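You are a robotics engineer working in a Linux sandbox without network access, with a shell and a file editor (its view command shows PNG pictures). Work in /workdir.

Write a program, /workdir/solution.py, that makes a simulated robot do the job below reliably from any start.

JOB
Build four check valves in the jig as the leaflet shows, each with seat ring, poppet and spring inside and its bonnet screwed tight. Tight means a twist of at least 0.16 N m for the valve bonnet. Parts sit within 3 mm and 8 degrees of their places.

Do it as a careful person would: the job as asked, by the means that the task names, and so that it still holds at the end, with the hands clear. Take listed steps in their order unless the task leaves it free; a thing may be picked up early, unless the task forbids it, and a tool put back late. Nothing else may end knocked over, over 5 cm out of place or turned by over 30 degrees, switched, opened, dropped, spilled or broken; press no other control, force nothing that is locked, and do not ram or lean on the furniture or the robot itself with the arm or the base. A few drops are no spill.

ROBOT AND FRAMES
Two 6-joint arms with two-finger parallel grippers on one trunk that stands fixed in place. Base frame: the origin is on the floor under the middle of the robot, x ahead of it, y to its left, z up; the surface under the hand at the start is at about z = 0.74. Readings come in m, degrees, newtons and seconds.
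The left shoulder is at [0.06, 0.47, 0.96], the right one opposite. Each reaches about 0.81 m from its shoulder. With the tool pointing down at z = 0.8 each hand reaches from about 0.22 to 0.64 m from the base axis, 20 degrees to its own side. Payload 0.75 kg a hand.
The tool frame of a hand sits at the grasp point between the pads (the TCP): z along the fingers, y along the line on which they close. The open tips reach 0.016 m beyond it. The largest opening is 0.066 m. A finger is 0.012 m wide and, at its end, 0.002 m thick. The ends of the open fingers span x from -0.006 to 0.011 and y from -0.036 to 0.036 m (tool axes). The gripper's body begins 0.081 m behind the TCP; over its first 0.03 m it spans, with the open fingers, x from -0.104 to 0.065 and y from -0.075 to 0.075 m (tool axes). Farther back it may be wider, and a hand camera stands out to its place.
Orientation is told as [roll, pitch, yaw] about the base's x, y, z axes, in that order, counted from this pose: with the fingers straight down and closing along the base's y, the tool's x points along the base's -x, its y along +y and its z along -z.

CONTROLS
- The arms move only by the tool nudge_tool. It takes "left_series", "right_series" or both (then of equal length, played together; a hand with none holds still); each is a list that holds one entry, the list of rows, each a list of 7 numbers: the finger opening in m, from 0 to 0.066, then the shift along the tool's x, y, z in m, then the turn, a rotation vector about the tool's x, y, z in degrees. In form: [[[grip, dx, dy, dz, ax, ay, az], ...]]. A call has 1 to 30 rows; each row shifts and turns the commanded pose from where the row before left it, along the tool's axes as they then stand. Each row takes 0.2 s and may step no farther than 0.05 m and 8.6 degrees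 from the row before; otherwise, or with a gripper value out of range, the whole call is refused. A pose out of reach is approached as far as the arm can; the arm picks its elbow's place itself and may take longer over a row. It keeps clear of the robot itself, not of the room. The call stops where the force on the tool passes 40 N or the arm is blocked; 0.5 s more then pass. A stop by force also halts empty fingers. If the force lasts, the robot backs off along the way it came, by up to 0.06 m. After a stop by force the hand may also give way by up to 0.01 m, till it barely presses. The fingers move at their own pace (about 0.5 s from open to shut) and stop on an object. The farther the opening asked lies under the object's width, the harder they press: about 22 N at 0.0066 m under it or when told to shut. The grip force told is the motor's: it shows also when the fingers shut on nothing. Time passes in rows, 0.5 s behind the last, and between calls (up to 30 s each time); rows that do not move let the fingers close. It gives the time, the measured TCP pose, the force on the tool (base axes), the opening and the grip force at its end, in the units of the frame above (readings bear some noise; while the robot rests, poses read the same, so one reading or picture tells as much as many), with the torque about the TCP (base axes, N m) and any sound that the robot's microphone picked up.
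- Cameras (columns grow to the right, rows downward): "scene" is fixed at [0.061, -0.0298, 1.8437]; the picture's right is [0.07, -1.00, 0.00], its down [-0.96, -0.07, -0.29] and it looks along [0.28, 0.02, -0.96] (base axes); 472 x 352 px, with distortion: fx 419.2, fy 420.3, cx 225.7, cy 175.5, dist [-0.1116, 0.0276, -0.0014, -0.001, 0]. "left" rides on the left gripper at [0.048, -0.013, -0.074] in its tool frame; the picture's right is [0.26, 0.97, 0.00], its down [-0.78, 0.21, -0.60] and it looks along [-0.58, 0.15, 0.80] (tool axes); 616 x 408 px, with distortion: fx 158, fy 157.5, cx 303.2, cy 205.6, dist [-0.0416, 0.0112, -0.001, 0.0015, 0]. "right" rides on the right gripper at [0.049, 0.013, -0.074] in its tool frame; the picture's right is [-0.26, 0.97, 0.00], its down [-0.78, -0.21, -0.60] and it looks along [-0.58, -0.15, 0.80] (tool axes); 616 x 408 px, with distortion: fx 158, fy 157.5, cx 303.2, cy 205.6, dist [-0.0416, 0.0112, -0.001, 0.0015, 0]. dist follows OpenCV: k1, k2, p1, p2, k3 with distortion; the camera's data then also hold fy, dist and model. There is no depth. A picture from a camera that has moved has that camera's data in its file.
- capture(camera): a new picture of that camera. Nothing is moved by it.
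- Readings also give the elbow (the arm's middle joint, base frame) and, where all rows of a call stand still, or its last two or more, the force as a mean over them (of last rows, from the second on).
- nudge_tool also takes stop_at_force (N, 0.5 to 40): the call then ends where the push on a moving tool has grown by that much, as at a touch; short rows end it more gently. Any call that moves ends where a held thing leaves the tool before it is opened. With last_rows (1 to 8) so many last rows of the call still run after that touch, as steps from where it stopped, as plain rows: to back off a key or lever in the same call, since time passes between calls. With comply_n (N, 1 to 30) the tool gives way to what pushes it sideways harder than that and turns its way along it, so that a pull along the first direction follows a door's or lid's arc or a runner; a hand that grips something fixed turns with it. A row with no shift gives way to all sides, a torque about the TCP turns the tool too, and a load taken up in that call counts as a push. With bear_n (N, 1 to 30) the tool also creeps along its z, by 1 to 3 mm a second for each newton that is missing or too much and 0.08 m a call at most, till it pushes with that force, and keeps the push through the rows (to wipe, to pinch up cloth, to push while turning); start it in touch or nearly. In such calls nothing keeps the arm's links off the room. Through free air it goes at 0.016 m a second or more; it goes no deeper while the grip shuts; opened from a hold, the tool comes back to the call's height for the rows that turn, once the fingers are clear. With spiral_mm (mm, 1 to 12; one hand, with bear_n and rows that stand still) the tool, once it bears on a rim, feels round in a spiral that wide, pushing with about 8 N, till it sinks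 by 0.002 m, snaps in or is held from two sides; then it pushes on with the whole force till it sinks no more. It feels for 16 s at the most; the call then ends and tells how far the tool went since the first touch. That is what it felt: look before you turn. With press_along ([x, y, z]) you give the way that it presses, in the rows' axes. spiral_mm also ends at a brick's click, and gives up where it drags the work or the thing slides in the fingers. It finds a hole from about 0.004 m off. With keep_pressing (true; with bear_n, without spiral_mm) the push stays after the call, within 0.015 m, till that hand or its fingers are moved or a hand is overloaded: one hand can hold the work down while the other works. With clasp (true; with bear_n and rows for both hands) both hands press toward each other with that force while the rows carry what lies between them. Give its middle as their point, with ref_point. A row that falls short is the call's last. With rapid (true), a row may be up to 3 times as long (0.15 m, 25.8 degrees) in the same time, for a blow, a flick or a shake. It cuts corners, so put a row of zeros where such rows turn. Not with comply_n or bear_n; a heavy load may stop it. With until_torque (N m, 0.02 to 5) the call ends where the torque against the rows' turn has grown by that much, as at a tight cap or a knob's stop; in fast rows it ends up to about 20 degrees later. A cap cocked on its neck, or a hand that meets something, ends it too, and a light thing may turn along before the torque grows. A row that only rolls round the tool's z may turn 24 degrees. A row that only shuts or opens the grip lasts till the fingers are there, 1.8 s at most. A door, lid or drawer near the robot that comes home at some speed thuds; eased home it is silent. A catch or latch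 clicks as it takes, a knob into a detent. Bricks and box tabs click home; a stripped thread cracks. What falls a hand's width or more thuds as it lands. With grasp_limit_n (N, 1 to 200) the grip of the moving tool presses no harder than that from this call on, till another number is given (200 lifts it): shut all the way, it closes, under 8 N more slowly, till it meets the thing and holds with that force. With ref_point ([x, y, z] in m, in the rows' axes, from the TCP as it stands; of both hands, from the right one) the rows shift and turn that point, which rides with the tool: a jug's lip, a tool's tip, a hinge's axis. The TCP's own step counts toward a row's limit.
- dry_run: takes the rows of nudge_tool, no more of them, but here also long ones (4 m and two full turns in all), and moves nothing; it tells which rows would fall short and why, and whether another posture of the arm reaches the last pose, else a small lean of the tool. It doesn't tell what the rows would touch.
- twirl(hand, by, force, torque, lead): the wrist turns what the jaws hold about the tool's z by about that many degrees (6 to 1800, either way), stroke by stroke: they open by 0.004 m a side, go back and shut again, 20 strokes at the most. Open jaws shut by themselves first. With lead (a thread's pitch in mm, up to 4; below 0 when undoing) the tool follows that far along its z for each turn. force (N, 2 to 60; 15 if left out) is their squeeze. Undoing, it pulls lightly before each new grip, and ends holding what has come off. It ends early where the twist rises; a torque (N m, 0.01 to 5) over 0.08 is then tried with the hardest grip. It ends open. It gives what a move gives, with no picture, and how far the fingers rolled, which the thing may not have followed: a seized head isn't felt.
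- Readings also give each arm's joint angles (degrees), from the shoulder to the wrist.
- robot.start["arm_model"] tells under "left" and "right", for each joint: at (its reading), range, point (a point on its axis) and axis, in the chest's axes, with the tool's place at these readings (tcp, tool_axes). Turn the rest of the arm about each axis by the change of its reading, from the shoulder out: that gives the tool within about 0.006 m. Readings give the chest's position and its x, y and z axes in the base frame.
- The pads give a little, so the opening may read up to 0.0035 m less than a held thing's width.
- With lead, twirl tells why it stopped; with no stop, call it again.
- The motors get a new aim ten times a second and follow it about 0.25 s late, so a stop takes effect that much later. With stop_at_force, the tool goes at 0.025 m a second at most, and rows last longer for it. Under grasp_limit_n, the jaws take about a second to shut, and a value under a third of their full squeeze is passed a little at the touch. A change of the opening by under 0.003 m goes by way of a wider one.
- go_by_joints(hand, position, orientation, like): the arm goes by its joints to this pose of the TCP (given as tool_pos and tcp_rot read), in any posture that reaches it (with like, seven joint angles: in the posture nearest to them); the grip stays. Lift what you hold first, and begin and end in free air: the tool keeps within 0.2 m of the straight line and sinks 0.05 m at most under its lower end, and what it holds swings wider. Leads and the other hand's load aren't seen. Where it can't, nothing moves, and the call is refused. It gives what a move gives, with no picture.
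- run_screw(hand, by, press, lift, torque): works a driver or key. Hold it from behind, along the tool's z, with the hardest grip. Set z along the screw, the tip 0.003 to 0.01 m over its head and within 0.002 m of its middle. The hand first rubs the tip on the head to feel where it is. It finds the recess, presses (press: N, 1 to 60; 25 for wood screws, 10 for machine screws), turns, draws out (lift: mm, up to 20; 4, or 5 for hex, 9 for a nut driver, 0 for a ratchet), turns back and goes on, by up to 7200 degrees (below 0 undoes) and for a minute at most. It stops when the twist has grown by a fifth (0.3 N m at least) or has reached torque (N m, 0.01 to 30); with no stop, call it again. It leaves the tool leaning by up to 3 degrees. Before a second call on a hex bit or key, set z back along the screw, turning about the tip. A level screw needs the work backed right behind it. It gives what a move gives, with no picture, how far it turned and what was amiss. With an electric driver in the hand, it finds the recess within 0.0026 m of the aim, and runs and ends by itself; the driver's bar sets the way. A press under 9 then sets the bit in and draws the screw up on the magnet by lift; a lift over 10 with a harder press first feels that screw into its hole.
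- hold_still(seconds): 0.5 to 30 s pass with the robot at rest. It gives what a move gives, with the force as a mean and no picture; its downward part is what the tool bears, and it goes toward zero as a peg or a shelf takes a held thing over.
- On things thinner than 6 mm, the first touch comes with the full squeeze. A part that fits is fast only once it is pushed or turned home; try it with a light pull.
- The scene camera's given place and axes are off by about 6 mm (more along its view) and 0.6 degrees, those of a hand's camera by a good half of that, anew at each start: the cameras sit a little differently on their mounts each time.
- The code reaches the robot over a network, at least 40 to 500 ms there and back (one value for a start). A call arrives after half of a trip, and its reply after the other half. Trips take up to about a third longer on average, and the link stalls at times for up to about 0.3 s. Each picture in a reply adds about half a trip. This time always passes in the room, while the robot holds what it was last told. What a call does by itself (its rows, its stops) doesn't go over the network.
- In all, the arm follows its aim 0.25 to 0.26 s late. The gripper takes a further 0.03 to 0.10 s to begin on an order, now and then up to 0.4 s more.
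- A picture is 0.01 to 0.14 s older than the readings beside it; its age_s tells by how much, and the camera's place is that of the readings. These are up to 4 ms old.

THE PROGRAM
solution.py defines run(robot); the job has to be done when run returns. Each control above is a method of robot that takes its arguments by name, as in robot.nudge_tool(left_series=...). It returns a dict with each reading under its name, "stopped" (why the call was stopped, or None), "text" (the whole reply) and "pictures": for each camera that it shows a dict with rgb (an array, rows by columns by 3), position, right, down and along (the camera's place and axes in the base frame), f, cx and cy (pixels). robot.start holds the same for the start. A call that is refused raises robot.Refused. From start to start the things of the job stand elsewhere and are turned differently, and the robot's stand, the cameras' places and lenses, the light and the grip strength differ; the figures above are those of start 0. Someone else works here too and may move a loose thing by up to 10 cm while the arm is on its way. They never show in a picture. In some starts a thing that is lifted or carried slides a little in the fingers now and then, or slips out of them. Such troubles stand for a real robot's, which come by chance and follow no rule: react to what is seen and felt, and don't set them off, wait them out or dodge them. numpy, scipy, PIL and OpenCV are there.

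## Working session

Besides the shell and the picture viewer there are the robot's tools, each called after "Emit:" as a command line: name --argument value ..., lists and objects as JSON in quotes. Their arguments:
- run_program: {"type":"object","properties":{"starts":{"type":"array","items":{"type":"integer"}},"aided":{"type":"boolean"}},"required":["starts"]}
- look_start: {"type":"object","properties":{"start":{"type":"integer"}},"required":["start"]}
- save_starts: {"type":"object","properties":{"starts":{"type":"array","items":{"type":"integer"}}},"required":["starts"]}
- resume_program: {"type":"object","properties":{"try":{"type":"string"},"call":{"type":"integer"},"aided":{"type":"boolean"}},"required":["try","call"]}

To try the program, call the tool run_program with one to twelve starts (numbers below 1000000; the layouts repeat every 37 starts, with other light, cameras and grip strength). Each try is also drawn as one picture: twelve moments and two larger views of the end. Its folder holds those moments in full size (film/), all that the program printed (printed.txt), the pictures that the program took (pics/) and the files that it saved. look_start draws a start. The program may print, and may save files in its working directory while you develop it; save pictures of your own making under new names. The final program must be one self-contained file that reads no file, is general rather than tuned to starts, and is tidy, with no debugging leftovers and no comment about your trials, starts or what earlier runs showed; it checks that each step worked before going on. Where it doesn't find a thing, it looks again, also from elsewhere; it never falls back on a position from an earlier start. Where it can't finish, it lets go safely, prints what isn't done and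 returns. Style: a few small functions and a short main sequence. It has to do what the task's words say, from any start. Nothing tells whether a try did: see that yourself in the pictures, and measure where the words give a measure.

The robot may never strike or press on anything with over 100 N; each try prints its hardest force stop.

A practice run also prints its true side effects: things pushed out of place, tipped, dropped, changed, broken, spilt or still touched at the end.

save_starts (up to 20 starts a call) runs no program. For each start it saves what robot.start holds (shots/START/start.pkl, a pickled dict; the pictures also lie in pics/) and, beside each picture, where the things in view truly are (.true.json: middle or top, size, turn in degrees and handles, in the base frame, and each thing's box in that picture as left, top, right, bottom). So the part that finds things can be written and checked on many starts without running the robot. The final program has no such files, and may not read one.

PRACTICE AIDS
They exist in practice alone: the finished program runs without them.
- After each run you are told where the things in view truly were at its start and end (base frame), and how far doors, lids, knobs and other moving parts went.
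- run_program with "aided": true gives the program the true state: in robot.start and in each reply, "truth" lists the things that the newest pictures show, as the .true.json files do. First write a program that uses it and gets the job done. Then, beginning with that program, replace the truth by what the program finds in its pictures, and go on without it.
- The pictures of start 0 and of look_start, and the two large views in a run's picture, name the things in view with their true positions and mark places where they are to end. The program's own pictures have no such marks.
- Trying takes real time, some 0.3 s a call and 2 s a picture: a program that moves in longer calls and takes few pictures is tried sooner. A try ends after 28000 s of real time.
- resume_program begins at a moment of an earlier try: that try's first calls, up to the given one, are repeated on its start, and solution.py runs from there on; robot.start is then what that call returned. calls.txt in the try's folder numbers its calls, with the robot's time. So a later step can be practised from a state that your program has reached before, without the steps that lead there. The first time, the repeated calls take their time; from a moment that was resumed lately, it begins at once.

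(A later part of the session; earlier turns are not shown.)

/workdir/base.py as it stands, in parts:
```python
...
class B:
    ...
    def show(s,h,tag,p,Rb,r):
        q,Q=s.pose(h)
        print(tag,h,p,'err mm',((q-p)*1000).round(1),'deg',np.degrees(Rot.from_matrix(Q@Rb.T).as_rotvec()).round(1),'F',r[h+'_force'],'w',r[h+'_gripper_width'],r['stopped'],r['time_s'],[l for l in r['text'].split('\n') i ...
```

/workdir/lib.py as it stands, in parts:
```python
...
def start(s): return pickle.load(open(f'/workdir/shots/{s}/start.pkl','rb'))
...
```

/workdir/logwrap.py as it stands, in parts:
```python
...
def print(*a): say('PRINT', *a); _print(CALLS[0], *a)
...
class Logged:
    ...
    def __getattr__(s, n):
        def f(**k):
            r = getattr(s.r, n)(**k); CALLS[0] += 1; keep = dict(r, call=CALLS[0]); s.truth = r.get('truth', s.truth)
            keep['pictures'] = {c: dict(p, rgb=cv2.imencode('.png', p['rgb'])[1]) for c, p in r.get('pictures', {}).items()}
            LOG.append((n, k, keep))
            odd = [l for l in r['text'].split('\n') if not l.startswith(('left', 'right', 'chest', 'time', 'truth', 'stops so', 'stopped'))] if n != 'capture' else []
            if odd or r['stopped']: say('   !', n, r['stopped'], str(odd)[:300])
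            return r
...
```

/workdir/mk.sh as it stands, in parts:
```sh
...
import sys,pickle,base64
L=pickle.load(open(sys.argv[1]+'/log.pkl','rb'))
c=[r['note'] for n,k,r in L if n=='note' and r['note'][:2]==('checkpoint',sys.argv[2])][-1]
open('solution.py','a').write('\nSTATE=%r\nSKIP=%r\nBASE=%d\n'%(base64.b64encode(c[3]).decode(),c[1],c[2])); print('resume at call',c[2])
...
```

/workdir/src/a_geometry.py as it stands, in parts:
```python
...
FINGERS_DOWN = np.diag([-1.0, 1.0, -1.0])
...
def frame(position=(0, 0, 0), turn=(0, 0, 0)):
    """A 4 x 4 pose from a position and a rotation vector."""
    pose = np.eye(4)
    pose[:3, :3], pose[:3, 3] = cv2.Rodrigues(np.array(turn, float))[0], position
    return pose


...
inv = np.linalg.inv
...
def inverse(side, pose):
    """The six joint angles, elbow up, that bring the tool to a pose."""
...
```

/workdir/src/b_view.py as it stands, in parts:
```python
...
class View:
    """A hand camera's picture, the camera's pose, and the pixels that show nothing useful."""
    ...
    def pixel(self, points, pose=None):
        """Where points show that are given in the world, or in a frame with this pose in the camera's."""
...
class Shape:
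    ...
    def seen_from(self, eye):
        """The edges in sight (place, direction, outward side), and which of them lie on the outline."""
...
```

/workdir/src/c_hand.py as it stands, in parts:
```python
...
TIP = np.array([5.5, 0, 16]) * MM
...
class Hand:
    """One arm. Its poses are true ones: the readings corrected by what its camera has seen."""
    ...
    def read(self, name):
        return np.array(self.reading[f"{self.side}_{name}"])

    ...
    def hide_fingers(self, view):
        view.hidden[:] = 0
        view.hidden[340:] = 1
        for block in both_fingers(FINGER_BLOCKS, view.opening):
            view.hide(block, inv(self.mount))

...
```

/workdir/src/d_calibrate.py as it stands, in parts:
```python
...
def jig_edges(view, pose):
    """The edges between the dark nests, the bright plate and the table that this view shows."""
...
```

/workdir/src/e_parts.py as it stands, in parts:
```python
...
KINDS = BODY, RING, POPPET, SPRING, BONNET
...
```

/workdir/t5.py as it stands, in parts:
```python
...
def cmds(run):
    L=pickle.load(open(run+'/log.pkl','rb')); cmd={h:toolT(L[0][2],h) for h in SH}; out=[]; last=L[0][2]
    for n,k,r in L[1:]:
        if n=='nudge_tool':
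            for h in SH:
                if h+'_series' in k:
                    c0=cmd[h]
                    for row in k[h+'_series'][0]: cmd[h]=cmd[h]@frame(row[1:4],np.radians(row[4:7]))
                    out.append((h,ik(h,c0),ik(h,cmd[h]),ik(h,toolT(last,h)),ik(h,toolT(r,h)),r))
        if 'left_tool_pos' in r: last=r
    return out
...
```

```bash
cd /workdir; cp devlib.py devlib_old.py; cat > devlib.py <<'E'
import glob,pickle,json,sys,time
for _f in sorted(glob.glob('/workdir/src/[a-y]_*.py')): exec(compile(open(_f).read(),_f,'exec'))
np.set_printoptions(precision=4,suppress=True,linewidth=200)
def mm(p): return (np.asarray(p)*1e3).round(1)
def save(n,im): cv2.imwrite(n,np.clip(im[...,::-1] if im.ndim==3 else im,0,255).astype(np.uint8))
def draw(view,items,sc=3,crop=None,gamma=1,r=4):
    rgb=view.rgb if crop is None else cv2.getRectSubPix(view.rgb,(crop[2],crop[3]),(crop[0]+(crop[2]-1)/2,crop[1]+(crop[3]-1)/2))
    o=np.array([0,0] if crop is None else crop[:2])
    im=np.clip(cv2.resize(255*(rgb/255)**gamma,None,fx=sc,fy=sc,interpolation=cv2.INTER_CUBIC),0,255).astype(np.uint8)
    for uv,col in items:
        for p in np.reshape(uv,(-1,2)):
            if np.abs(p).max()<2000: cv2.circle(im,tuple(np.round(((p-o+.5)*sc-.5)*4).astype(int).tolist()),r,col,-1,cv2.LINE_AA,2)
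    return im
def tile(ims,n):
    h=max(i.shape[0] for i in ims); w=max(i.shape[1] for i in ims)
    ims=[np.pad(i,((0,h-i.shape[0]),(0,w-i.shape[1]),(0,0))) for i in ims]; ims+=[ims[0]*0]*(-len(ims)%n)
    return np.vstack([np.hstack(ims[i:i+n]) for i in range(0,len(ims),n)])
def label(im,t):
    im=np.ascontiguousarray(im); cv2.putText(im,t,(3,13),0,.45,(0,0,0),3); cv2.putText(im,t,(3,13),0,.45,(255,255,0),1); return im
KN={k.name:k for k in KINDS}
class Fake:
    def __init__(s,start): s.start=start
def run_dir(r): return r if '/' in r else glob.glob('/workdir/runs/'+('%03d_start%s'%(int(r.split(':')[0]),r.split(':')[1])))[0]
_C={}
def load_log(run):
    run=run_dir(run)
    if run not in _C: _C.clear(); _C[run]=pickle.load(open(run+'/log.pkl','rb'))
    return _C[run]
def views(run,want=None):
    L=load_log(run); reading=None
    for i,(n,k,r) in enumerate(L):
        if 'left_tool_pos' in r: reading=r
        if n=='capture' and (want is None or r['call'] in want):
            ns=[]
            for m,_,q in L[i+1:i+200]:
                if m!='note': break
                ns.append(q['note'])
            p=r['pictures'][k['camera']]; vn=[x for x in ns if x[0]=='view']
            if not vn: continue
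            _,side,pose,mount,opening=vn[0]; v=View(dict(p,rgb=cv2.imdecode(p['rgb'],1)),pose); v.picture=p
            v.side,v.mount,v.opening,v.notes,v.call,v.truth,v.reading=side,mount,opening,ns,r['call'],r.get('truth'),reading
            Hand.hide_fingers(v,v); yield v
def overlay(v):
    it=[]; best={}
    for n in v.notes:
        if n[0]=='fit' and (n[1] not in best or n[3]>best[n[1]][3]-.03): best[n[1]]=n
        if n[0]=='jig': it.append((v.pixel(jig_edges(v,n[1])[:,:3],n[1]),(0,0,255)))
    for n in best.values():
        e,o=KN[n[1]].shape.seen_from(inv(n[2])[:3,3]); it.append((v.pixel(e[:,:3],n[2]),(255,0,0)))
    return it
def state(run,key=None):
    import io
    class U(pickle.Unpickler):
        def persistent_load(s,o): return globals()[o[1:]] if o[0]=='#' else KN[o]
    c=[r['note'] for n,k,r in load_log(run) if n=='note' and r['note'][0]=='checkpoint' and key in (None,r['note'][1])][0]
    B=U(io.BytesIO(c[3])).load()[0]; rd=[r for n,k,r in load_log(run) if r.get('call',0)<=c[2] and 'left_tool_pos' in r][-1]
    for h in B.hands: h.reading=rd
    return B
E
cat > show.py <<'E'
from devlib import *
# show.py RUN:START mode calls...   mode f full, c crop at the fingers; o adds the fits
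mode=sys.argv[2]; want=set()
for a in sys.argv[3:]: want|=set(range(int(a.split('-')[0]),int(a.split('-')[-1])+1))
ims=[]
for v in views(sys.argv[1],want):
    it=overlay(v) if 'o' in mode else []
    if 'f' in mode: im=draw(v,it,1,r=2)
    else:
        u=v.pixel(TIP,inv(v.mount)); im=draw(v,it,2.2,(int(u[0])-55,int(u[1])-90,110,150),r=3)
    ims.append(label(im,'%d %s'%(v.call,' '.join('%.2f'%n[-1] for n in v.notes if n[0] in('fit','jig'))[:30])))
save('v/a.png',tile(ims,min(len(ims),2 if 'f' in mode else 6)))
E
sed -n '/^58 STEP/,/^124 STEP/p' runs/024_start7/log.txt | cut -c1-150 | awk 'NR<45'; sed -n '/^194 STEP/,/^301 /p' runs/024_start7/log.txt | cut -c1-150 | grep -v " load "
```

```text
58 STEP fit body 2 t=105
58  pick body left (10, np.int64(-35)) [348.2 285.5 742. ] yaw 40.0 tilt 0.0
63    loose [348.  283.7 741.9] yaw 49.0 tilt 0.0 0.69 T[ 0.  -7.7] z[-8. 32.] tilt 0 yaw -72.0
65    loose [347.7 283.8 741.9] yaw 48.7 tilt 0.0 0.68 T[ 0.3 -7.8] z[-8. 32.] tilt 0 yaw -72.0
67    loose [347.4 283.9 742.2] yaw 48.9 tilt 0.0 0.64 T[ 0.6 -7.9] z[-8. 32.] tilt 0 yaw -72.0
68    gripped 29.1 33.0 [-0.  -0.  -1.8]
68  insert 2 -45
73    load [ 0.4 -0.  -1.7] change [ 0.1  0.9 -0.2] [ 1.2 -0.4 -0.4] 0.74 w 29.1 T[ -4.4 -10.8] z[27. 68.] tilt 0 yaw -91.0
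73    target [0. 0.] 0.68 jig 0.88 off [0.2 0.1 0.9] AT [ 0.  -1.5 27. ]
75    load [ 0.4  0.1 -1.6] change [ 0.1  0.1 -0.1] [0.3 0.  0.4] 0.72 w 29.1 T[ -4.6 -10.4] z[14. 55.] tilt 1 yaw -90.0
75    target [0. 0.] 0.66 jig 0.85 off [0.3 0.1 0.8] AT [ 0.6 -0.6 13.7]
76    lower from [ 0.5  0.3 11.9]
81    lowered to [-0.4  0.2  6.8] [-11.   11.7  10.9]
82    load [ 0.6  0.2 -1.6] change [ 0.   0.1 -0. ] [-0.5  0.2 -0.1] 0.69 w 29.1 T[ -4.6 -10.4] z[ 8. 48.] tilt 1 yaw -90.0
82    target [0. 0.] 0.63 jig 0.88 off [0.1 0.  1.2] AT [-0.4  0.4  7.3]
84    load [ 0.8  0.2 -1.8] change [-0.   0.1  0.1] [-0.2  0.   0. ] 0.73 w 29.1 T[ -4.5 -10.2] z[15. 55.] tilt 1 yaw -91.0
84    target [0. 0.] 0.67 jig 0.89 off [0.3 0.2 0.6] AT [ 1.4  1.4 14.3]
85    lower from [ 0.4 -0.1 11.7]
91    lowered to [-0.2  0.1  7.1] [ 2.8 -3.  12.5]
92    load [ 0.8  0.2 -1.9] change [ 0.  -0.   0.1] [-0.2  0.1 -0. ] 0.70 w 29.1 T[ -3.5 -10.6] z[ 8. 48.] tilt 0 yaw -90.0
92    target [0. 0.] 0.64 jig 0.88 off [-0.1  0.1  1. ] AT [-0.2  0.5  7.6]
94    load [ 0.9  0.2 -1.9] change [-0.   0.1  0. ] [ 0.1  0.1 -0.1] 0.69 w 29.1 T[ -3.6 -10.9] z[16. 57.] tilt 0 yaw -91.0
94    target [0. 0.] 0.63 jig 0.84 off [0.1 0.1 0.7] AT [-0.9 -0.6 15.9]
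96    lower from [-0.   0.3 12.7]
101    lowered to [-0.4  0.1  7.8] [-22.   23.5   8.4]
102    load [ 0.9  0.2 -2. ] change [ 0.  -0.   0.1] [-0.1 -0.1 -0. ] 0.70 w 29.1 T[ -3.7 -10.4] z[ 8. 49.] tilt 0 yaw -90.0
102    target [0. 0.] 0.64 jig 0.90 off [-0.1  0.1  1.2] AT [-0.4  0.3  8.4]
104    load [ 0.9  0.2 -2. ] change [-0.  0. -0.] [ 0.   0.1 -0. ] 0.68 w 29.1 T[ -3.4 -11. ] z[16. 56.] tilt 0 yaw -90.0
104    target [0. 0.] 0.62 jig 0.84 off [0.1 0.4 0.3] AT [ 0.2 -0.4 13.7]
105    lower from [ 0.2  0.4 12.8]
111    lowered to [-0.3 -0.3  7.5] [ 7.1 -8.7 11.6]
112    load [ 0.9  0.2 -2.1] change [-0. -0.  0.] [-0.1  0.   0. ] 0.69 w 29.1 T[ -4.1 -10.2] z[ 9. 49.] tilt 0 yaw -90.0
112    target [0. 0.] 0.63 jig 0.86 off [-0.1  0.1  0.9] AT [-0.6 -0.1  8.1]
114    load [ 0.9  0.2 -2. ] change [-0.  0. -0.] [ 0.1  0.  -0.1] 0.71 w 29.1 T[ -3.8 -10.2] z[16. 56.] tilt 0 yaw -90.0
114    target [0. 0.] 0.65 jig 0.87 off [ 0.2 -0.1  0.8] AT [ 0.4 -0.8 15.3]
116    lower from [ 0.2  0.3 12.2]
120    lowered to [0.5 0.4 0.5] [ 1.4 -0.8  4. ]
121    load [ 0.9  0.2 -2. ] change [ 0.1 -0.1 -0. ] [-0.1 -0.2 -0.3] 0.61 w 29.1 T[ -4.8 -10.3] z[ 1. 41.] tilt 0 yaw -90.0
121    target [0. 0.] 0.55 jig 0.86 off [ 0.3 -0.   0.6] AT [0.5 0.2 0.2]
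124    CONFIRM body 2 [-0.1 -0.3 -0.2] yaw -0.2 tilt 0.0 0.51 T[-5.  -9.8] z[ 0. 40.] tilt 0 yaw -90.0
124 STEP fit body 1 t=201
194 STEP fit body 0 t=308
194  pick body left (40, np.int64(-15)) [412.2 144.7 742. ] yaw 20.0 tilt 0.0
197    loose [413.  144.  739.5] yaw 35.9 tilt 0.0 0.76 T[-2. -9.] z[-12.  28.] tilt 0 yaw 95.0
199    loose [413.1 144.5 739.2] yaw 35.6 tilt 0.0 0.75 T[-2.1 -9.5] z[-12.  28.] tilt 0 yaw 95.0
203    loose [413.  144.6 739.6] yaw 35.5 tilt 0.0 0.73 T[-2.  -9.6] z[-12.  28.] tilt 0 yaw 95.0
204    gripped 28.9 33.0 [-0.2  0.   0.1]
204  insert 0 -65
209    target [0. 0.] 0.70 jig 0.88 off [-0.   1.6 -0.2] AT [ 3.5 -0.1 21. ]
211    target [0. 0.] 0.71 jig 0.83 off [-0.2  1.7 -0.1] AT [ 0.3  0.5 15.1]
213    lower from [ 0.3  0.  11.6]
217    lowered to [-2.3 -1.9  9.4] [ 8.7 -6.6  4.4]
218    target [0. 0.] 0.67 jig 0.76 off [-0.6  1.7 -0.1] AT [-2.2 -1.5  9.5]
220    target [0. 0.] 0.72 jig 0.91 off [-0.4  1.8 -0.3] AT [-1.6 -1.8 18.6]
224    lower from [-0.5  0.2 13.7]
229    lowered to [-1.2 -0.8  9.3] [-20.9  23.6   8.4]
230    target [0. 0.] 0.68 jig 0.81 off [-0.1  1.5 -0.1] AT [-0.4 -1.   9.5]
232    target [0. 0.] 0.72 jig 0.82 off [-0.1  1.5 -0.4] AT [ 1.3  1.8 13.5]
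236    lower from [-0.1 -0.1 12.4]
240    lowered to [-2.2 -1.1  9.2] [ 8.3 -8.   4.4]
241    target [0. 0.] 0.65 jig 0.71 off [-0.1  1.4 -0.1] AT [-2.3 -1.1  9.6]
243    target [0. 0.] 0.72 jig 0.78 off [-0.3  1.4 -0.5] AT [-0.2  0.2 15.7]
248    lower from [-0.2 -0.3 13.1]
253    lowered to [-1.3 -0.4  9.3] [-12.9  15.4   9.1]
254    target [0. 0.] 0.67 jig 0.77 off [-0.4  1.6  0. ] AT [-0.8 -0.3  9.7]
256    target [0. 0.] 0.72 jig 0.78 off [-0.2  1.3 -0.2] AT [ 0.5 -0.7 12.7]
261    lower from [-0.5  0.1 14.2]
267    lowered to [-0.7  0.1  8.9] [-11.9  15.5   9.4]
268    target [0. 0.] 0.68 jig 0.83 off [-0.   1.6  0.1] AT [-0.3  0.   9.2]
270    target [0. 0.] 0.71 jig 0.77 off [-0.2  1.5 -0.4] AT [ 0.9  1.  12.7]
273    lower from [-0.4 -0.4 14.1]
278    lowered to [-1.5 -1.9  9.7] [-8.5  8.7  5.8]
279    target [0. 0.] 0.68 jig 0.67 off [-0.1  1.3 -0.3] AT [-1.5 -1.9  9.9]
279 PRINT trying again: the body does not go in
280  set_down [340.  10. 740.] (np.float64(-58.67130713219583),)
284    lower from [-4.3  1.6  9.9]
287    lowered to [-3.7 -2.2 -0.7] [-2.4  5.1  7.2]
289  pick body right (10, np.int64(60)) [340.  10. 740.] yaw -12.8 tilt 0.0
294    ! nudge_tool stopped in row 4 (right hand): the force on the tool passed its limit at 40 N (the readings are from after the stop) (hand on the 
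294 PRINT trying again: stopped in row 4 (right hand): the force on the tool passed its limit at 40 N (the readings are from after the stop) (hand on 
296  pick body right (10, np.int64(60)) [340.  10. 740.] yaw -12.8 tilt 0.0
301 PRINT trying again: the body is no longer where it was
```

View /workdir/runs/024_start7/film.png

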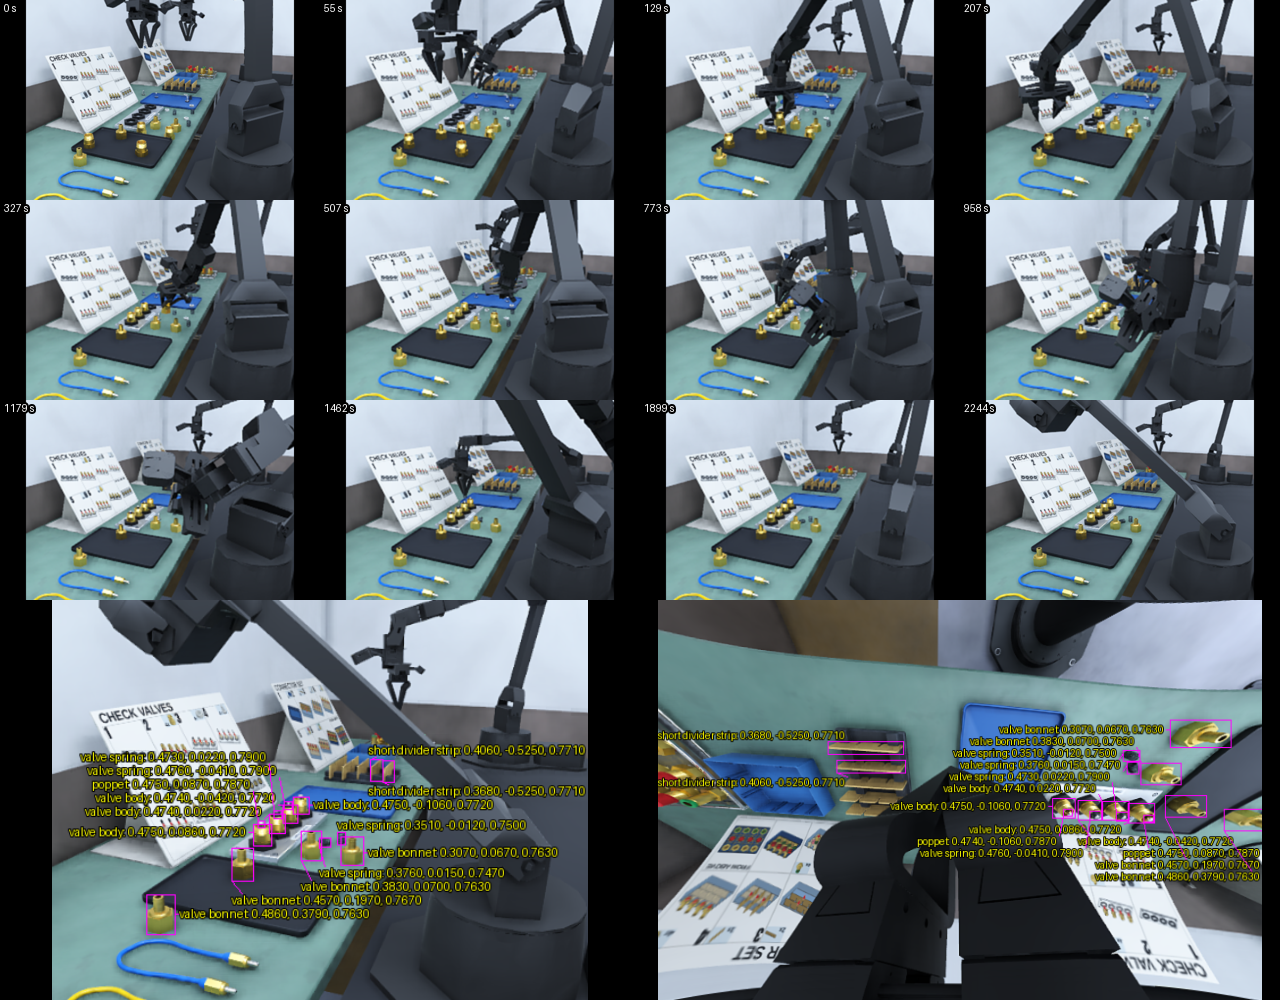

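```bash
cd /workdir; cat > t41.py <<'E'
from devlib import *
L=load_log(sys.argv[1]); a,b=map(int,sys.argv[2:4]); rb=Fake(dict(L[0][2]))
aims={}
def rp(r,s):
    p=frame(r[s+'_tool_pos']); p[:3,:3]=Rotation.from_euler('xyz',r[s+'_tcp_rot'],degrees=True).as_matrix()@FINGERS_DOWN; return p
for n,k,r in L[1:]:
    if n=='go_by_joints':
        s=k['hand']; aims[s]=frame(k['position']); aims[s][:3,:3]=Rotation.from_euler('xyz',k['orientation'],degrees=True).as_matrix()@FINGERS_DOWN; rows=[]
    elif n=='nudge_tool':
        s='left' if 'left_series' in k else 'right'; rows=k[s+'_series'][0]
        for w in rows: aims[s]=aims.get(s,np.eye(4))@frame(w[1:4],np.radians(w[4:]))
    else: continue
    if a<=r['call']<=b: print(r['call'],n[:2],s[0],len(rows),'aim',mm(aims[s][:3,3]),'at',mm(r[s+'_tool_pos']),'q',np.array(r[s+'_joint angles']),'dq',np.degrees(inverse(s,aims[s])-inverse(s,rp(r,s))).round(1),'F',np.array(r[s+'_force']).round(),(r['stopped'] or '')[:30])
    if r['stopped']: aims[s]=rp(r,s)
E
python t41.py 24:7 278 302
```

```text
278 nu l 4 aim [ 478.2 -107.5  811.4] at [ 478.4 -103.5  802.5] q [ 48.5  62.9   0.   48.3  41.2  30.6 -57.4] dq [-0.2 -0.4 -0.5 -0.   0.  -0.1] F [-8.  9.  6.] 
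280 nu l 7 aim [ 482.6 -109.1  876.5] at [ 478.8 -103.5  833.2] q [ 48.5  59.5   0.   49.   38.4  32.3 -54.3] dq [ 0.  -3.3 -0.4 -0.3  0.3 -0.1] F [ 18. -20.  -9.] 
281 nu l 16 aim [401.9 -44.3 857.4] at [399.  -39.4 824.9] q [ 53.7  39.6   0.   90.3  67.8   8.7 -77.1] dq [-0.2 -3.2  0.4 -2.6 -0.6  2.4] F [ 10. -11. -11.] 
282 nu l 11 aim [331.4   6.6 830.9] at [329.8  13.6 806.3] q [  59.2   31.2    0.   110.8  173.8    6.2 -174.5] dq [  -0.6   -2.6    0.2  352.     0.6 -352.7] F [  7. -12. -10.] 
283 nu l 6 aim [329.1   8.2 791.2] at [326.1  15.2 782. ] q [  59.4   34.5    0.   110.9  175.6    8.9 -175.6] dq [  -0.5   -0.4   -0.7  353.5    0.5 -353.4] F [-5. 10.  5.] 
285 nu l 4 aim [329.9   6.5 786.4] at [326.6  14.1 777.3] q [  59.4   35.3    0.   110.5  175.5    9.3 -175.6] dq [  -0.6   -0.3   -0.5  352.1    1.5 -352.1] F [-5. 10.  5.] 
286 nu l 4 aim [328.7   8.9 779.5] at [326.4  12.6 772.6] q [  59.4   36.3    0.   110.4  174.9   10.8 -174.8] dq [  -0.6   -0.5   -0.2  351.1    0.7 -350.9] F [-2.  2.  5.] 
287 nu l 4 aim [329.    8.5 775.7] at [326.8  12.1 771.2] q [  59.4   36.6    0.   110.4  174.7   11.4 -174.7] dq [  -0.6   -0.1   -0.4  351.4    0.5 -351.2] F [-2.  5.  7.] 
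288 nu l 3 aim [329.    8.5 775.7] at [327.1  12.3 770.5] q [  59.2   36.7    0.   110.4  173.6   11.5 -173.7] dq [  -0.8   -0.2   -0.3  350.     0.5 -350. ] F [-4.  2.  5.] 
289 nu l 10 aim [329.2   5.3 848.1] at [328.6  10.2 825.3] q [  59.4   28.7    0.   111.   171.7    5.1 -171.6] dq [-0.1 -2.5  0.1  3.5 -0.2 -3.7] F [  5. -10.  -9.] 
290 nu l 23 aim [411.2 287.4 926.8] at [350.9  42.9 842.9] q [  55.6   24.2    0.   113.4  161.3    1.  -160.2] dq [  30.5  -19.    -2.5  158.8   51.5 -157.5] F [  7. -11.  -8.] 
291 nu l 18 aim [ 335.1  346.8 1007.1] at [350.8  43.  843.1] q [  55.6   24.1    0.   113.3  158.4    0.8 -157.5] dq [  32.9  -37.2    1.2  156.2   72.7 -157.3] F [ 6. -7. -6.] 
292 nu l 25 aim [ 335.2  352.1 1010.6] at [348.1  41.1 843.2] q [  56.    24.1    0.   113.3  157.6    0.8 -156.7] dq [  33.8  -37.8    1.1  156.8   73.3 -157.8] F [-0.  3. -4.] 
293 nu r 23 aim [345.2 -20.8 833.8] at [346.3 -30.8 826.3] q [57.2 39.6  0.  75.5 -1.  60.4  3.5] dq [ 0.7  0.  -1.5  0.   0.2  0.5] F [-10. -23.   2.] 
294 nu r 4 aim [345.1   0.7 837.1] at [354.8 -22.5 824.2] q [57.2 42.4  0.  70.7 -1.8 63.   1.9] dq [ 1.9 -0.1 -2.3  0.9 -0.6  1.3] F [-2. -4. -0.] stopped in row 4 (right hand):
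295 nu r 6 aim [354.8 -22.5 884.2] at [348.2 -33.4 840.9] q [57.2 42.   0.  67.9 -1.8 71.2  1.9] dq [-0.  -3.9 -1.4  0.2  0.3 -0.2] F [  3.   4. -19.] 
296 go r 0 aim [349.2 -26.6 855.5] at [348.6 -33.6 841.9] q [57.2 41.9  0.  67.9 -1.8 71.4  2. ] dq [ 0.3 -1.1 -0.7  0.1 -0.1  0.2] F [ -4. -10.  -2.] 
297 nu l 26 aim [ 333.   358.2 1006. ] at [362.   37.7 847.2] q [  54.9   24.9    0.   112.2  170.     2.8 -169.9] dq [  33.3  -38.4    2.8  167.3   71.7 -169.3] F [-7. 18.  8.] 
298 nu l 25 aim [ 329.5  364.8 1009.9] at [361.9  37.4 846.9] q [  55.    25.     0.   112.2  172.5    2.9 -172.3] dq [  33.9  -39.8    3.4  171.1   72.3 -172.9] F [-7. 16.  7.] 
299 nu r 6 aim [343.2  -1.7 833.4] at [353.5 -31.4 837.1] q [56.9 41.9  0.  68.9 -1.9 68.5  2. ] dq [ 2.2  0.5  0.1  1.1 -6.1  1.5] F [ 9. -2. -2.] 
300 nu r 6 aim [337.4   1.8 830.4] at [350.7 -33.6 836.9] q [57.  41.9  0.  69.  -1.8 69.3  2.1] dq [ 2.7  0.6  0.4  1.4 -7.6  2. ] F [  3. -10.  -3.] 
302 nu r 7 aim [342.3 -16.6 890.4] at [342.5 -46.8 860.7] q [56.9 42.   0.  64.3 -1.7 80.7  2.8] dq [ 1.5 -4.4  1.9  0.9 -8.1  0.6] F [  0.  -5. -26.] 
```

```bash
cd /workdir; grep -E "STEP|PRINT|CONFIRM|survey|END|!|set_down| pick" runs/024_start9/log.txt | cut -c1-200 | sed 's/; the commanded.*//'; python t41.py 24:9 64 76;  python t41.py 24:9 226 234
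```

```text
58 survey [('seat ring', 478, -369), ('seat ring', 318, -74), ('seat ring', 380, 90), ('seat ring', 426, -72), ('poppet', 376, -77), ('bonnet', 595, 168), ('body', 609, -19), ('bonnet', 459, 326), ('p
58 STEP fit body 1 t=101
58  pick body left (25, np.int64(-70)) [337.5 152.6 742. ] yaw 20.0 tilt 0.0
69    ! nudge_tool stopped in row 14 (left hand): the held thing left the tool
69 PRINT trying again: stopped in row 14 (left hand): the held thing left the tool
71  pick body left (25, np.int64(-40)) [346.6 424.6 742. ] yaw 20.0 tilt 0.0
102    CONFIRM body 1 [-0.4 -0.4  0.1] yaw -0.8 tilt 0.0 0.67 T[-0.3 -3.7] z[ 0. 40.] tilt 0 yaw -90.0
102 STEP fit body 0 t=179
102  pick body right (15, np.int64(60)) [386.3 -13.7 742. ] yaw 50.0 tilt 0.0
128    CONFIRM body 0 [ 0.6 -0.   0.5] yaw -0.5 tilt 0.0 0.55 T[-1.1 -2.8] z[ 0. 40.] tilt 0 yaw -150.0
128 STEP fit body 2 t=223
128  pick body right (40, np.int64(50)) [609.3 -19.4 742. ] yaw 10.0 tilt 0.0
131 PRINT trying again: there is no longer room to grip the body from this side
161 survey [('seat ring', 479, -368), ('seat ring', 318, -70), ('seat ring', 427, -72), ('seat ring', 380, 91), ('bonnet', 462, 322), ('poppet', 414, -215), ('bonnet', 599, 171), ('spring', 332, -15),
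161  pick body left (10, np.int64(-55)) [347.1 141.6 742. ] yaw 10.0 tilt 0.0
232    ! nudge_tool stopped in row 3 (left hand): the force on the tool passed its limit at 42 N (the readings are from after the stop)
232 PRINT trying again: stopped in row 3 (left hand): the force on the tool passed its limit at 42 N (the readings are from after the stop)
233 END real 458 s
64 nu l 6 aim [332.1 146.8 805.1] at [332.  148.9 804.4] q [ 45.1  20.    0.  121.6  31.6  18.9 -55.8] dq [-0.2  0.  -0.1 -0.5 -0.2  0.5] F [ 3. -1.  5.] 
66 nu l 5 aim [333.4 144.7 776. ] at [332.7 146.  775.5] q [ 45.3  24.9   0.  121.7  43.3  14.4 -68. ] dq [-0.1  0.1 -0.2  0.3 -0.  -0.3] F [ 4. -2.  4.] 
68 nu l 3 aim [333.4 144.7 776. ] at [332.4 145.9 774.9] q [ 45.3  24.9   0.  121.7  43.3  14.3 -67.6] dq [ 0.  -0.  -0.2 -0.2  0.1  0.5] F [-1.  2.  6.] 
69 nu l 17 aim [393.8  53.5 802.7] at [365.5  93.4 790.9] q [ 48.   29.7   0.  106.7  19.3  21.9 -36.9] dq [ -1.3   4.5 -11.3   7.2   4.  -11. ] F [ 6. -9. -3.] stopped in row 14 (left hand):
70 nu l 5 aim [365.5  93.4 850.9] at [362.9  98.2 844.4] q [ 47.9  22.4   0.  106.   14.2  30.2 -31.4] dq [-0.2 -0.2 -1.   0.3  0.4 -0.5] F [-1.  0. -9.] 
71 go l 0 aim [366.1  94.5 856.6] at [362.7  97.8 844.8] q [ 47.8  22.4   0.  106.   14.5  30.3 -31.6] dq [ 0.  -1.2 -0.3 -0.1 -0.2  0. ] F [ 1. -0. -0.] 
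72 nu l 22 aim [351.5 423.  852.2] at [349.5 422.4 844.9] q [ -1.1  -3.9   0.  146.4  43.   23.  -82.1] dq [ 0.3 -1.5  0.  -0.   0.4 -0.2] F [10. -2. -7.] 
73 nu l 5 aim [346.  423.1 836.5] at [344.6 423.2 834.9] q [ -1.4  -2.    0.  146.4  42.8  23.3 -81.7] dq [ 0.  -0.2 -0.2  0.2  0.2 -0.2] F [-4. -2.  3.] 
75 nu l 6 aim [345.8 425.8 806.7] at [346.1 424.  806.9] q [ -1.8   4.7   0.  147.2  58.6  18.9 -99.2] dq [ 0.3 -0.1  0.3 -0.9 -0.3  1.1] F [ 2. -0.  5.] 
226 nu l 6 aim [499.6  90.6 794.6] at [488.7 100.7 787.7] q [41.2 68.7  0.  26.9 -1.3 94.2 18.9] dq [-0.1  1.8 -5.2  0.  -0.1  0.1] F [-16.  15.  -1.] 
227 nu l 6 aim [499.   91.9 793. ] at [487.9 102.3 784.2] q [41.2 68.7  0.  27.6 -1.5 93.9 19. ] dq [-0.   1.7 -5.4 -0.1  0.2  0.1] F [10. -8. -1.] 
228 nu l 6 aim [498.2  92.9 791.3] at [486.5 102.8 785.4] q [41.2 68.5  0.  27.7 -1.4 94.3 19. ] dq [ 0.1  2.  -5.5 -0.2  0.   0.2] F [-5.  5.  1.] 
229 nu l 7 aim [497.9  94.4 789.6] at [484.1 104.9 783.4] q [41.2 67.7  0.  29.8 -1.3 93.5 18.8] dq [ 0.1  2.8 -7.3  0.   0.8  0.1] F [-14.  12.   1.] 
230 nu l 7 aim [496.   94.2 787.9] at [473.8 113.9 780.3] q [41.1 68.6  0.  29.3 -1.1 97.3 18.8] dq [-0.1  2.  -6.5  0.2 -3.  -0.1] F [ 14. -13.  16.] 
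231 nu l 7 aim [496.3  93.  786. ] at [455.6 128.2 769.5] q [41.2 68.   0.  33.8 -1.  99.1 18.8] dq [ -0.2   2.5 -10.4   0.5  -5.7  -0.2] F [ 22. -19.  22.] 
232 nu l 9 aim [498.3  93.8 784. ] at [440.7 140.1 772.8] q [ 41.2  66.6   0.   37.2  -0.7 101.8  18.5] dq [  0.    4.  -13.6   0.9  -8.9  -0.6] F [-17.  14.   4.] stopped in row 3 (left hand): 
233 nu l 5 aim [440.7 140.1 832.8] at [437.6 142.3 809.2] q [ 41.2  64.    0.   35.8  -0.8 107.4  18.5] dq [ 0.  -2.3 -0.4  0.   1.1  0.2] F [ 4. -3. -8.] 
```

```bash
cd /workdir; grep -n "spiral\|bear_n\|comply" e*.py | cut -c1-260; grep -l spiral runs/*/solution.py; sed -n '/^161  pick/,$p' runs/024_start9/log.txt | cut -c1-150 | head -30; python - <<'E'
import pickle
st=pickle.load(open('/workdir/shots/9/start.pkl','rb'))
print([ (j['range'],j['at']) for j in st['arm_model']['left']['joints']] if 'joints' in st['arm_model']['left'] else st['arm_model']['left'])
E
```

```text
161  pick body left (10, np.int64(-55)) [347.1 141.6 742. ] yaw 10.0 tilt 0.0
166    loose [346.2 137.2 739.5] yaw -1.4 tilt 0.0 0.72 T[ 1.8 -3.2] z[-12.  28.] tilt 0 yaw -123.0
168    loose [346.  137.2 738.8] yaw -1.3 tilt 0.0 0.74 T[ 2.  -3.2] z[-12.  28.] tilt 0 yaw -123.0
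181    loose [346.3 137.1 739. ] yaw -1.5 tilt 0.0 0.68 T[ 1.7 -3.1] z[-12.  28.] tilt 0 yaw -123.0
182    gripped 29.2 33.1 [ 0.9 -0.   1.8]
182  insert 2 -35
187    load [1.5 0.2 5.1] change [ 2.5 -3.1 -2.9] [-8.9 -6.6 -0.7] 0.52 w 29.2 T[-2.5 -3. ] z[23. 63.] tilt 1 yaw -90.0
187    target [0. 0.] 0.36 jig 0.86 off [0.1 0.7 0.4] AT [-0.8 -4.1 19.7]
189    load [1.7 0.2 4.9] change [-0.1  0.   0.2] [-0.3 -0.2  0. ] 0.54 w 29.2 T[ 1.9 -4.3] z[27. 75.] tilt 10 yaw -90.0
189    target [0. 0.] 0.48 jig 0.87 off [-0.9  1.6 -0.6] AT [ 8.7 10.2 26.4]
199    lower from [12.6 14.1 31.7]
206    lowered to [24.7 31.5  0.7] [-17.   14.2  13.7]
207    load [ 1.8 -0.1  4.9] change [-0.2 -0.4  0.1] [-0.8 -0.  -0.5] 0.45 w 28.6 T[ 5.1 -5.8] z[ 4. 54.] tilt 15 yaw -99.0
207    target [0. 0.] 0.39 jig 0.88 off [-0.6  0.7  0.7] AT [23.4 31.2  1.7]
209    load [1.8 0.  4.9] change [ 0.   0.1 -0. ] [ 0.   0.1 -0.1] 0.36 w 28.6 T[ 4.8 -6.5] z[25. 75.] tilt 16 yaw -98.0
209    target [0. 0.] 0.30 jig 0.85 off [-0.3  1.3 -0. ] AT [25.1 28.9 22. ]
219    lower from [35.5 40.5  1.4]
220    lowered to [38.9 44.6 -8.7] [-4.4  2.9 20. ]
221    load [1.8 0.2 5. ] change [ 0.6 -0.  -0.1] [-0.3 -1.  -0.6] 0.45 w 28.9 T[ 5.5 -6.5] z[ 0. 41.] tilt 2 yaw -97.0
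221    target [0. 0.] 0.39 jig 0.91 off [-0.2  0.8  0.3] AT [38.3 44.4 -8.1]
223    load [1.8 0.2 5.2] change [-0.2  0.2 -0.1] [ 0.3  0.5 -0.4] 0.44 w 28.6 T[ 5.9 -7.4] z[ 0. 42.] tilt 3 yaw -98.0
223    target [0. 0.] 0.38 jig 0.89 off [ 0.4  0.9 -0.2] AT [39.3 46.8 -8.1]
232    ! nudge_tool stopped in row 3 (left hand): the force on the tool passed its limit at 42 N (the readings are from after the stop); the commanded
232 PRINT trying again: stopped in row 3 (left hand): the force on the tool passed its limit at 42 N (the readings are from after the stop); the comma
233 Traceback (most recent call last):
  File "solution.py", line 1209, in run
    try: _run(Logged(robot))
         ~~~~^^^^^^^^^^^^^^^
  File "solution.py", line 1113, in run
    persist(bench, fit, kind, n)
{'at': [49.72, 3.9, 0.01, 82.33, -0.05, 94.22, 49.69], 'range': [[-175.0, 175.0], [-104.0, 70.0], [0.0, 0.0], [2.0, 178.0], [-175.0, 175.0], [-105.0, 126.0], [-175.0, 175.0]], 'point': [[0.06, 0.47, -0.048], [0.06, 0.47, 0.0], [0.06, 0.47, 0.0], [0.1116, 0.4091, 0.2952], [0.2406, 0.2568, 0.3084], [0.3052, 0.1807, 0.3149], [0.3047, 0.1814, 0.2102]], 'axis': [[0.0, 0.0, -1.0], [0.7629, 0.6465, 0.0], [0.0, 0.0, 0.0], [0.7629, 0.6465, 0.0], [-0.6451, 0.7612, -0.0656], [0.7628, 0.6466, 0.0009], [0.0045, -0.0068, 1.0]], 'slides': [False, False, False, False, False, False, False], 'tcp': [0.3043, 0.1821, 0.1152], 'tool_axes': [[-1.0, -0.0004, 0.0037], [-0.0004, 1.0, 0.0068], [-0.0037, 0.0068, -1.0]]}
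```

```bash
cd /workdir; python show.py 24:9 co 166-189; python - <<'E'
from devlib import *
for v in views('24:9',{187}): print([(n[0],round(n[-1],2)) for n in v.notes if n[0] in('fit','jig')]); print([t for t in v.truth if 'body' in t['name']])
E
```

```text
[('jig', np.float64(0.86)), ('fit', np.float64(0.44)), ('fit', np.float64(0.39)), ('fit', np.float64(0.4)), ('fit', np.float64(0.52)), ('fit', np.float64(0.41)), ('fit', np.float64(0.39)), ('fit', np.float64(0.46)), ('fit', np.float64(0.37)), ('fit', np.float64(0.43)), ('fit', np.float64(0.35)), ('fit', np.float64(0.44)), ('fit', np.float64(0.36))]
[{'name': 'valve body', 'centre': [0.524, 0.008, 0.772], 'size': [0.032, 0.037, 0.04], 'yaw': -90.0, 'tilt': 0, 'foot_top_z': [0.752, 0.792]}, {'name': 'valve body', 'centre': [0.524, -0.055, 0.772], 'size': [0.032, 0.037, 0.04], 'yaw': -150.0, 'tilt': 0, 'foot_top_z': [0.752, 0.792]}, {'name': 'valve body', 'centre': [0.525, 0.072, 0.795], 'size': [0.032, 0.037, 0.04], 'yaw': -90.0, 'tilt': 1, 'foot_top_z': [0.775, 0.815]}, {'name': 'valve body', 'centre': [0.613, -0.017, 0.76], 'size': [0.032, 0.037, 0.04], 'yaw': 2.0, 'tilt': 0, 'foot_top_z': [0.74, 0.78]}]
```

View /workdir/v/a.png

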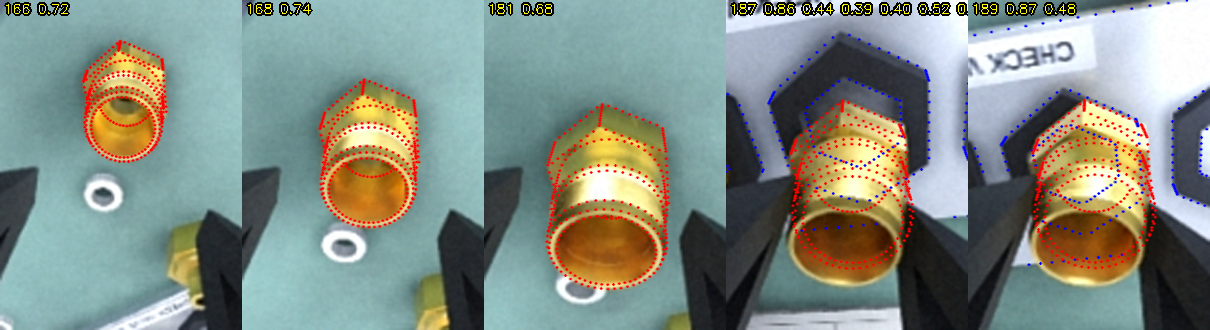

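```bash
cd /workdir; sed -n '/^451 STEP/,/^527/p' runs/024_start2/log.txt | cut -c1-150 | grep -v " load "; grep survey runs/024_start2/log.txt | head -1; sed -n '/^826 STEP/,/^951/p' runs/024_start7/log.txt | cut -c1-150; grep -E "survey" runs/024_start7/log.txt | sed 's/.*\] \[/[/'
```

```text
451 STEP fit spring 3 t=705
451  pick spring left (10, np.int64(-45)) [391.7 -44.8 742. ] yaw 0.0 tilt 0.0
458    loose [391.5 -44.3 740.5] yaw -0.0 tilt 0.0 0.64 T[-0.5 -0.7] z[-12.   9.] tilt 0 yaw -175.0
460    loose [391.9 -44.6 739.9] yaw -0.0 tilt 0.0 0.87 T[-0.9 -0.4] z[-12.   9.] tilt 0 yaw -175.0
468    loose [392.  -44.7 739.8] yaw -0.0 tilt 0.0 0.83 T[-1.  -0.3] z[-12.   9.] tilt 0 yaw -175.0
469    gripped 14.6 33.3 [0.1 0.  0.6]
469  insert 3 -45
473    target [-0.4  0. ] 0.72 jig 0.86 off [ 1.2 -1.  -0.2] AT [-3.9 -4.7 59.4]
475    target [-0.3  0.1] 0.00 jig 0.92 off [ 1.2 -1.   0. ] AT [ 0.1  1.5 50.4]
480    lower from [ 0.3 -0.2 51.5]
485    lowered to [-1.  -0.7 41.9] [-21.1  17.2   6.3]
486    target [-0.3  0.1] 0.00 jig 0.95 off [ 1.3 -0.9  0.1] AT [-1.5 -1.  42.2]
488    target [-0.3  0.1] 0.00 jig 0.92 off [ 1.3 -1.  -0.1] AT [ 2.   0.2 50.3]
492    lower from [ 0.1  0.5 51.4]
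497    lowered to [ 0.2  0.4 28.1] [-13.3  11.1   0. ]
498    target [-0.3  0.1] 0.00 jig 0.97 off [ 1.4 -1.   0. ] AT [-0.4  0.5 28.1]
501    CONFIRM spring 3 [-0.  -0.1 28.1] yaw 0.0 tilt 0.0 0.52 T[-2.1 -0. ] z[28. 49.] tilt 0 yaw -173.0
501 STEP fit spring 0 t=780
527 survey [('bonnet', 500, 282), ('bonnet', 525, 390), ('bonnet', 616, 274), ('bonnet', 313, -25)] [0, 0, 0, 0, 4]
58 survey [('seat ring', 325, 44), ('seat ring', 651, -332), ('seat ring', 394, -399), ('seat ring', 594, -295), ('body', 547, 65), ('poppet', 562, -77), ('poppet', 433, -342), ('body', 539, 191), ('body', 442, 176), ('bonnet', 620, 271), ('poppet', 315, -104), ('bonnet', 526, 390), ('bonnet', 502, 282), ('body', 318, 114), ('spring', 392, -45), ('spring', 412, -238), ('bonnet', 314, -26), ('spring', 265, -94), ('poppet', 534, -157)] [4, 4, 4, 3, 4]
826 STEP fit spring 2 t=1241
826  pick spring left (10, np.int64(-85)) [278.   10.4 742. ] yaw 0.0 tilt 0.0
835 PRINT trying again: the spring is no longer where it was
835  pick spring right (25, np.int64(50)) [364.  -83.6 742. ] yaw 0.0 tilt 0.0
842    loose [363.9 -83.9 741.4] yaw 0.0 tilt 0.0 0.73 T[-5.9 -5.1] z[-12.   9.] tilt 0 yaw -144.0
844    loose [364.7 -83.3 740.6] yaw 0.0 tilt 0.0 0.79 T[-6.7 -5.7] z[-12.   9.] tilt 0 yaw -144.0
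846    loose [364.6 -83.1 740.1] yaw 0.0 tilt 0.0 0.77 T[-6.6 -5.9] z[-12.   9.] tilt 0 yaw -144.0
847    gripped 13.9 33.4 [-0.2  0.   1. ]
847  insert 2 50
855    load [-0.6 -0.4  0.7] change [2.3 1.8 0.7] [ 8.3 -8.1 -0.1] 0.88 w 13.9 T[ -5.8 -11. ] z[60. 82.] tilt 0 yaw -149.0
855    target [ 0.3 -0.2] 0.62 jig 0.99 off [ 0.3 -0.3  0.3] AT [ 1.3 -2.5 61.9]
857 PRINT trying again: the jig is not where it was
858  set_down [370. -20. 740.] (np.float64(55.437475351118174),)
865    load [-1.9 -0.5  0. ] change [2.7 2.9 1.3] [ 9.5 -8.4 -0.2] 0.60 w 13.8 T[-5.8 -8.8] z[ 2. 25.] tilt 6 yaw -148.0
865    lower from [ 1.8  5.8 14.6]
870    lowered to [0.9 1.4 1.2] [-5.1 -8.7 13.9]
872  pick spring left (10, np.int64(-80)) [279.9   8.1 742. ] yaw 0.0 tilt 0.0
882 PRINT trying again: the spring is no longer where it was
882  pick spring left (10, np.int64(-50)) [370. -20. 740.] yaw 5.5 tilt 0.0
889 PRINT trying again: the spring is no longer where it was
889  pick spring right (25, np.int64(40)) [ 295.9 -123.1  742. ] yaw 0.0 tilt 0.0
895    loose [ 297.  -121.5  740.4] yaw -0.0 tilt 0.0 0.78 T[-8.  -5.5] z[-12.   9.] tilt 0 yaw -177.0
897    loose [ 297.8 -121.1  740. ] yaw -0.0 tilt 0.0 0.94 T[-8.8 -5.9] z[-12.   9.] tilt 0 yaw -177.0
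901    loose [ 298.  -120.8  739.9] yaw -0.0 tilt 0.0 0.91 T[-9.  -6.2] z[-12.   9.] tilt 0 yaw -177.0
902    gripped 14.4 32.3 [-1.  -0.  -1.2]
902  insert 2 45
912    load [-1.7 -0.3 -1.3] change [0.8 0.1 0.4] [-0.  -0.9 -0. ] 0.89 w 14.4 T[ -5.6 -10. ] z[62. 83.] tilt 1 yaw -171.0
912    target [ 0.3 -0.1] 0.50 jig 0.94 off [ 0.8 -0.5  0.7] AT [-0.7 -0.4 62.1]
914    load [-1.8 -0.4 -1.3] change [ 0.3  0.  -0. ] [ 0.1 -0.5 -0. ] 0.86 w 14.4 T[ -5.4 -10.4] z[53. 75.] tilt 0 yaw -172.0
914    target [ 0.1 -0.1] 0.78 jig 0.96 off [ 0.3 -0.4  0. ] AT [ 0.6 -1.4 53.7]
915    lower from [ 0.4 -0.3 50. ]
920    lowered to [-0.6  1.3 30.4] [-15.6 -18.3   3. ]
921    load [-1.8 -0.4 -1.3] change [ 0. -0.  0.] [ 0. -0. -0.] 0.06 w 14.4 T[-4.9 -9.9] z[30. 51.] tilt 2 yaw -171.0
921    target [ 0.1 -0.2] 0.00 jig 0.96 off [ 0.4 -0.7  0.2] AT [-0.7  1.3 30.6]
924    CONFIRM spring 2 [ 0.   0.3 26.9] yaw -0.0 tilt 0.0 0.84 T[-6.  -9.8] z[28. 49.] tilt 0 yaw -171.0
924 STEP fit spring 1 t=1411
924  pick spring right (10, np.int64(60)) [277.7   7.2 742. ] yaw 0.0 tilt 0.0
933    loose [276.7  11.3 741.6] yaw -0.0 tilt 0.0 0.71 T[-2.7 -2.3] z[-12.   9.] tilt 0 yaw 44.0
935    loose [277.1  12.3 740.8] yaw -0.0 tilt 0.0 0.63 T[-3.1 -3.3] z[-12.   9.] tilt 0 yaw 44.0
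937    loose [277.3  12.5 740.6] yaw 0.0 tilt 0.0 0.71 T[-3.3 -3.5] z[-12.   9.] tilt 0 yaw 44.0
938    gripped 14.0 33.1 [-0.1  0.  -0.6]
938  insert 1 50
948    load [ 0.1 -0.4  2.1] change [ 2.1  2.3 -2.4] [10.2 -7.3 -0.1] 0.71 w 13.8 T[ -7.7 -10.7] z[61. 82.] tilt 0 yaw 30.0
948    target [ 0.1 -0.6] 0.70 jig 0.94 off [ 0.5 -0.6  0.5] AT [ 2.4 -2.5 59.9]
950 PRINT trying again: the jig is not where it was
951  set_down [370. -50. 740.] (np.float64(53.56914187983764),)
[4, 4, 4, 4, 4]
[0, 4, 4, 4, 2]
[1, 4, 4, 4, 2]
[1, 4, 3, 4, 2]
[0, 1, 4, 4, 2]
[0, 0, 1, 4, 2]
[0, 0, 0, 0, 2]
[0, 0, 0, 2, 2]
[0, 0, 0, 0, 3]
[0, 0, 0, 2, 2]
```

```bash
cd /workdir; python show.py 24:7 fo 835 857 882 889 950 993
```

```text
(no output)
```

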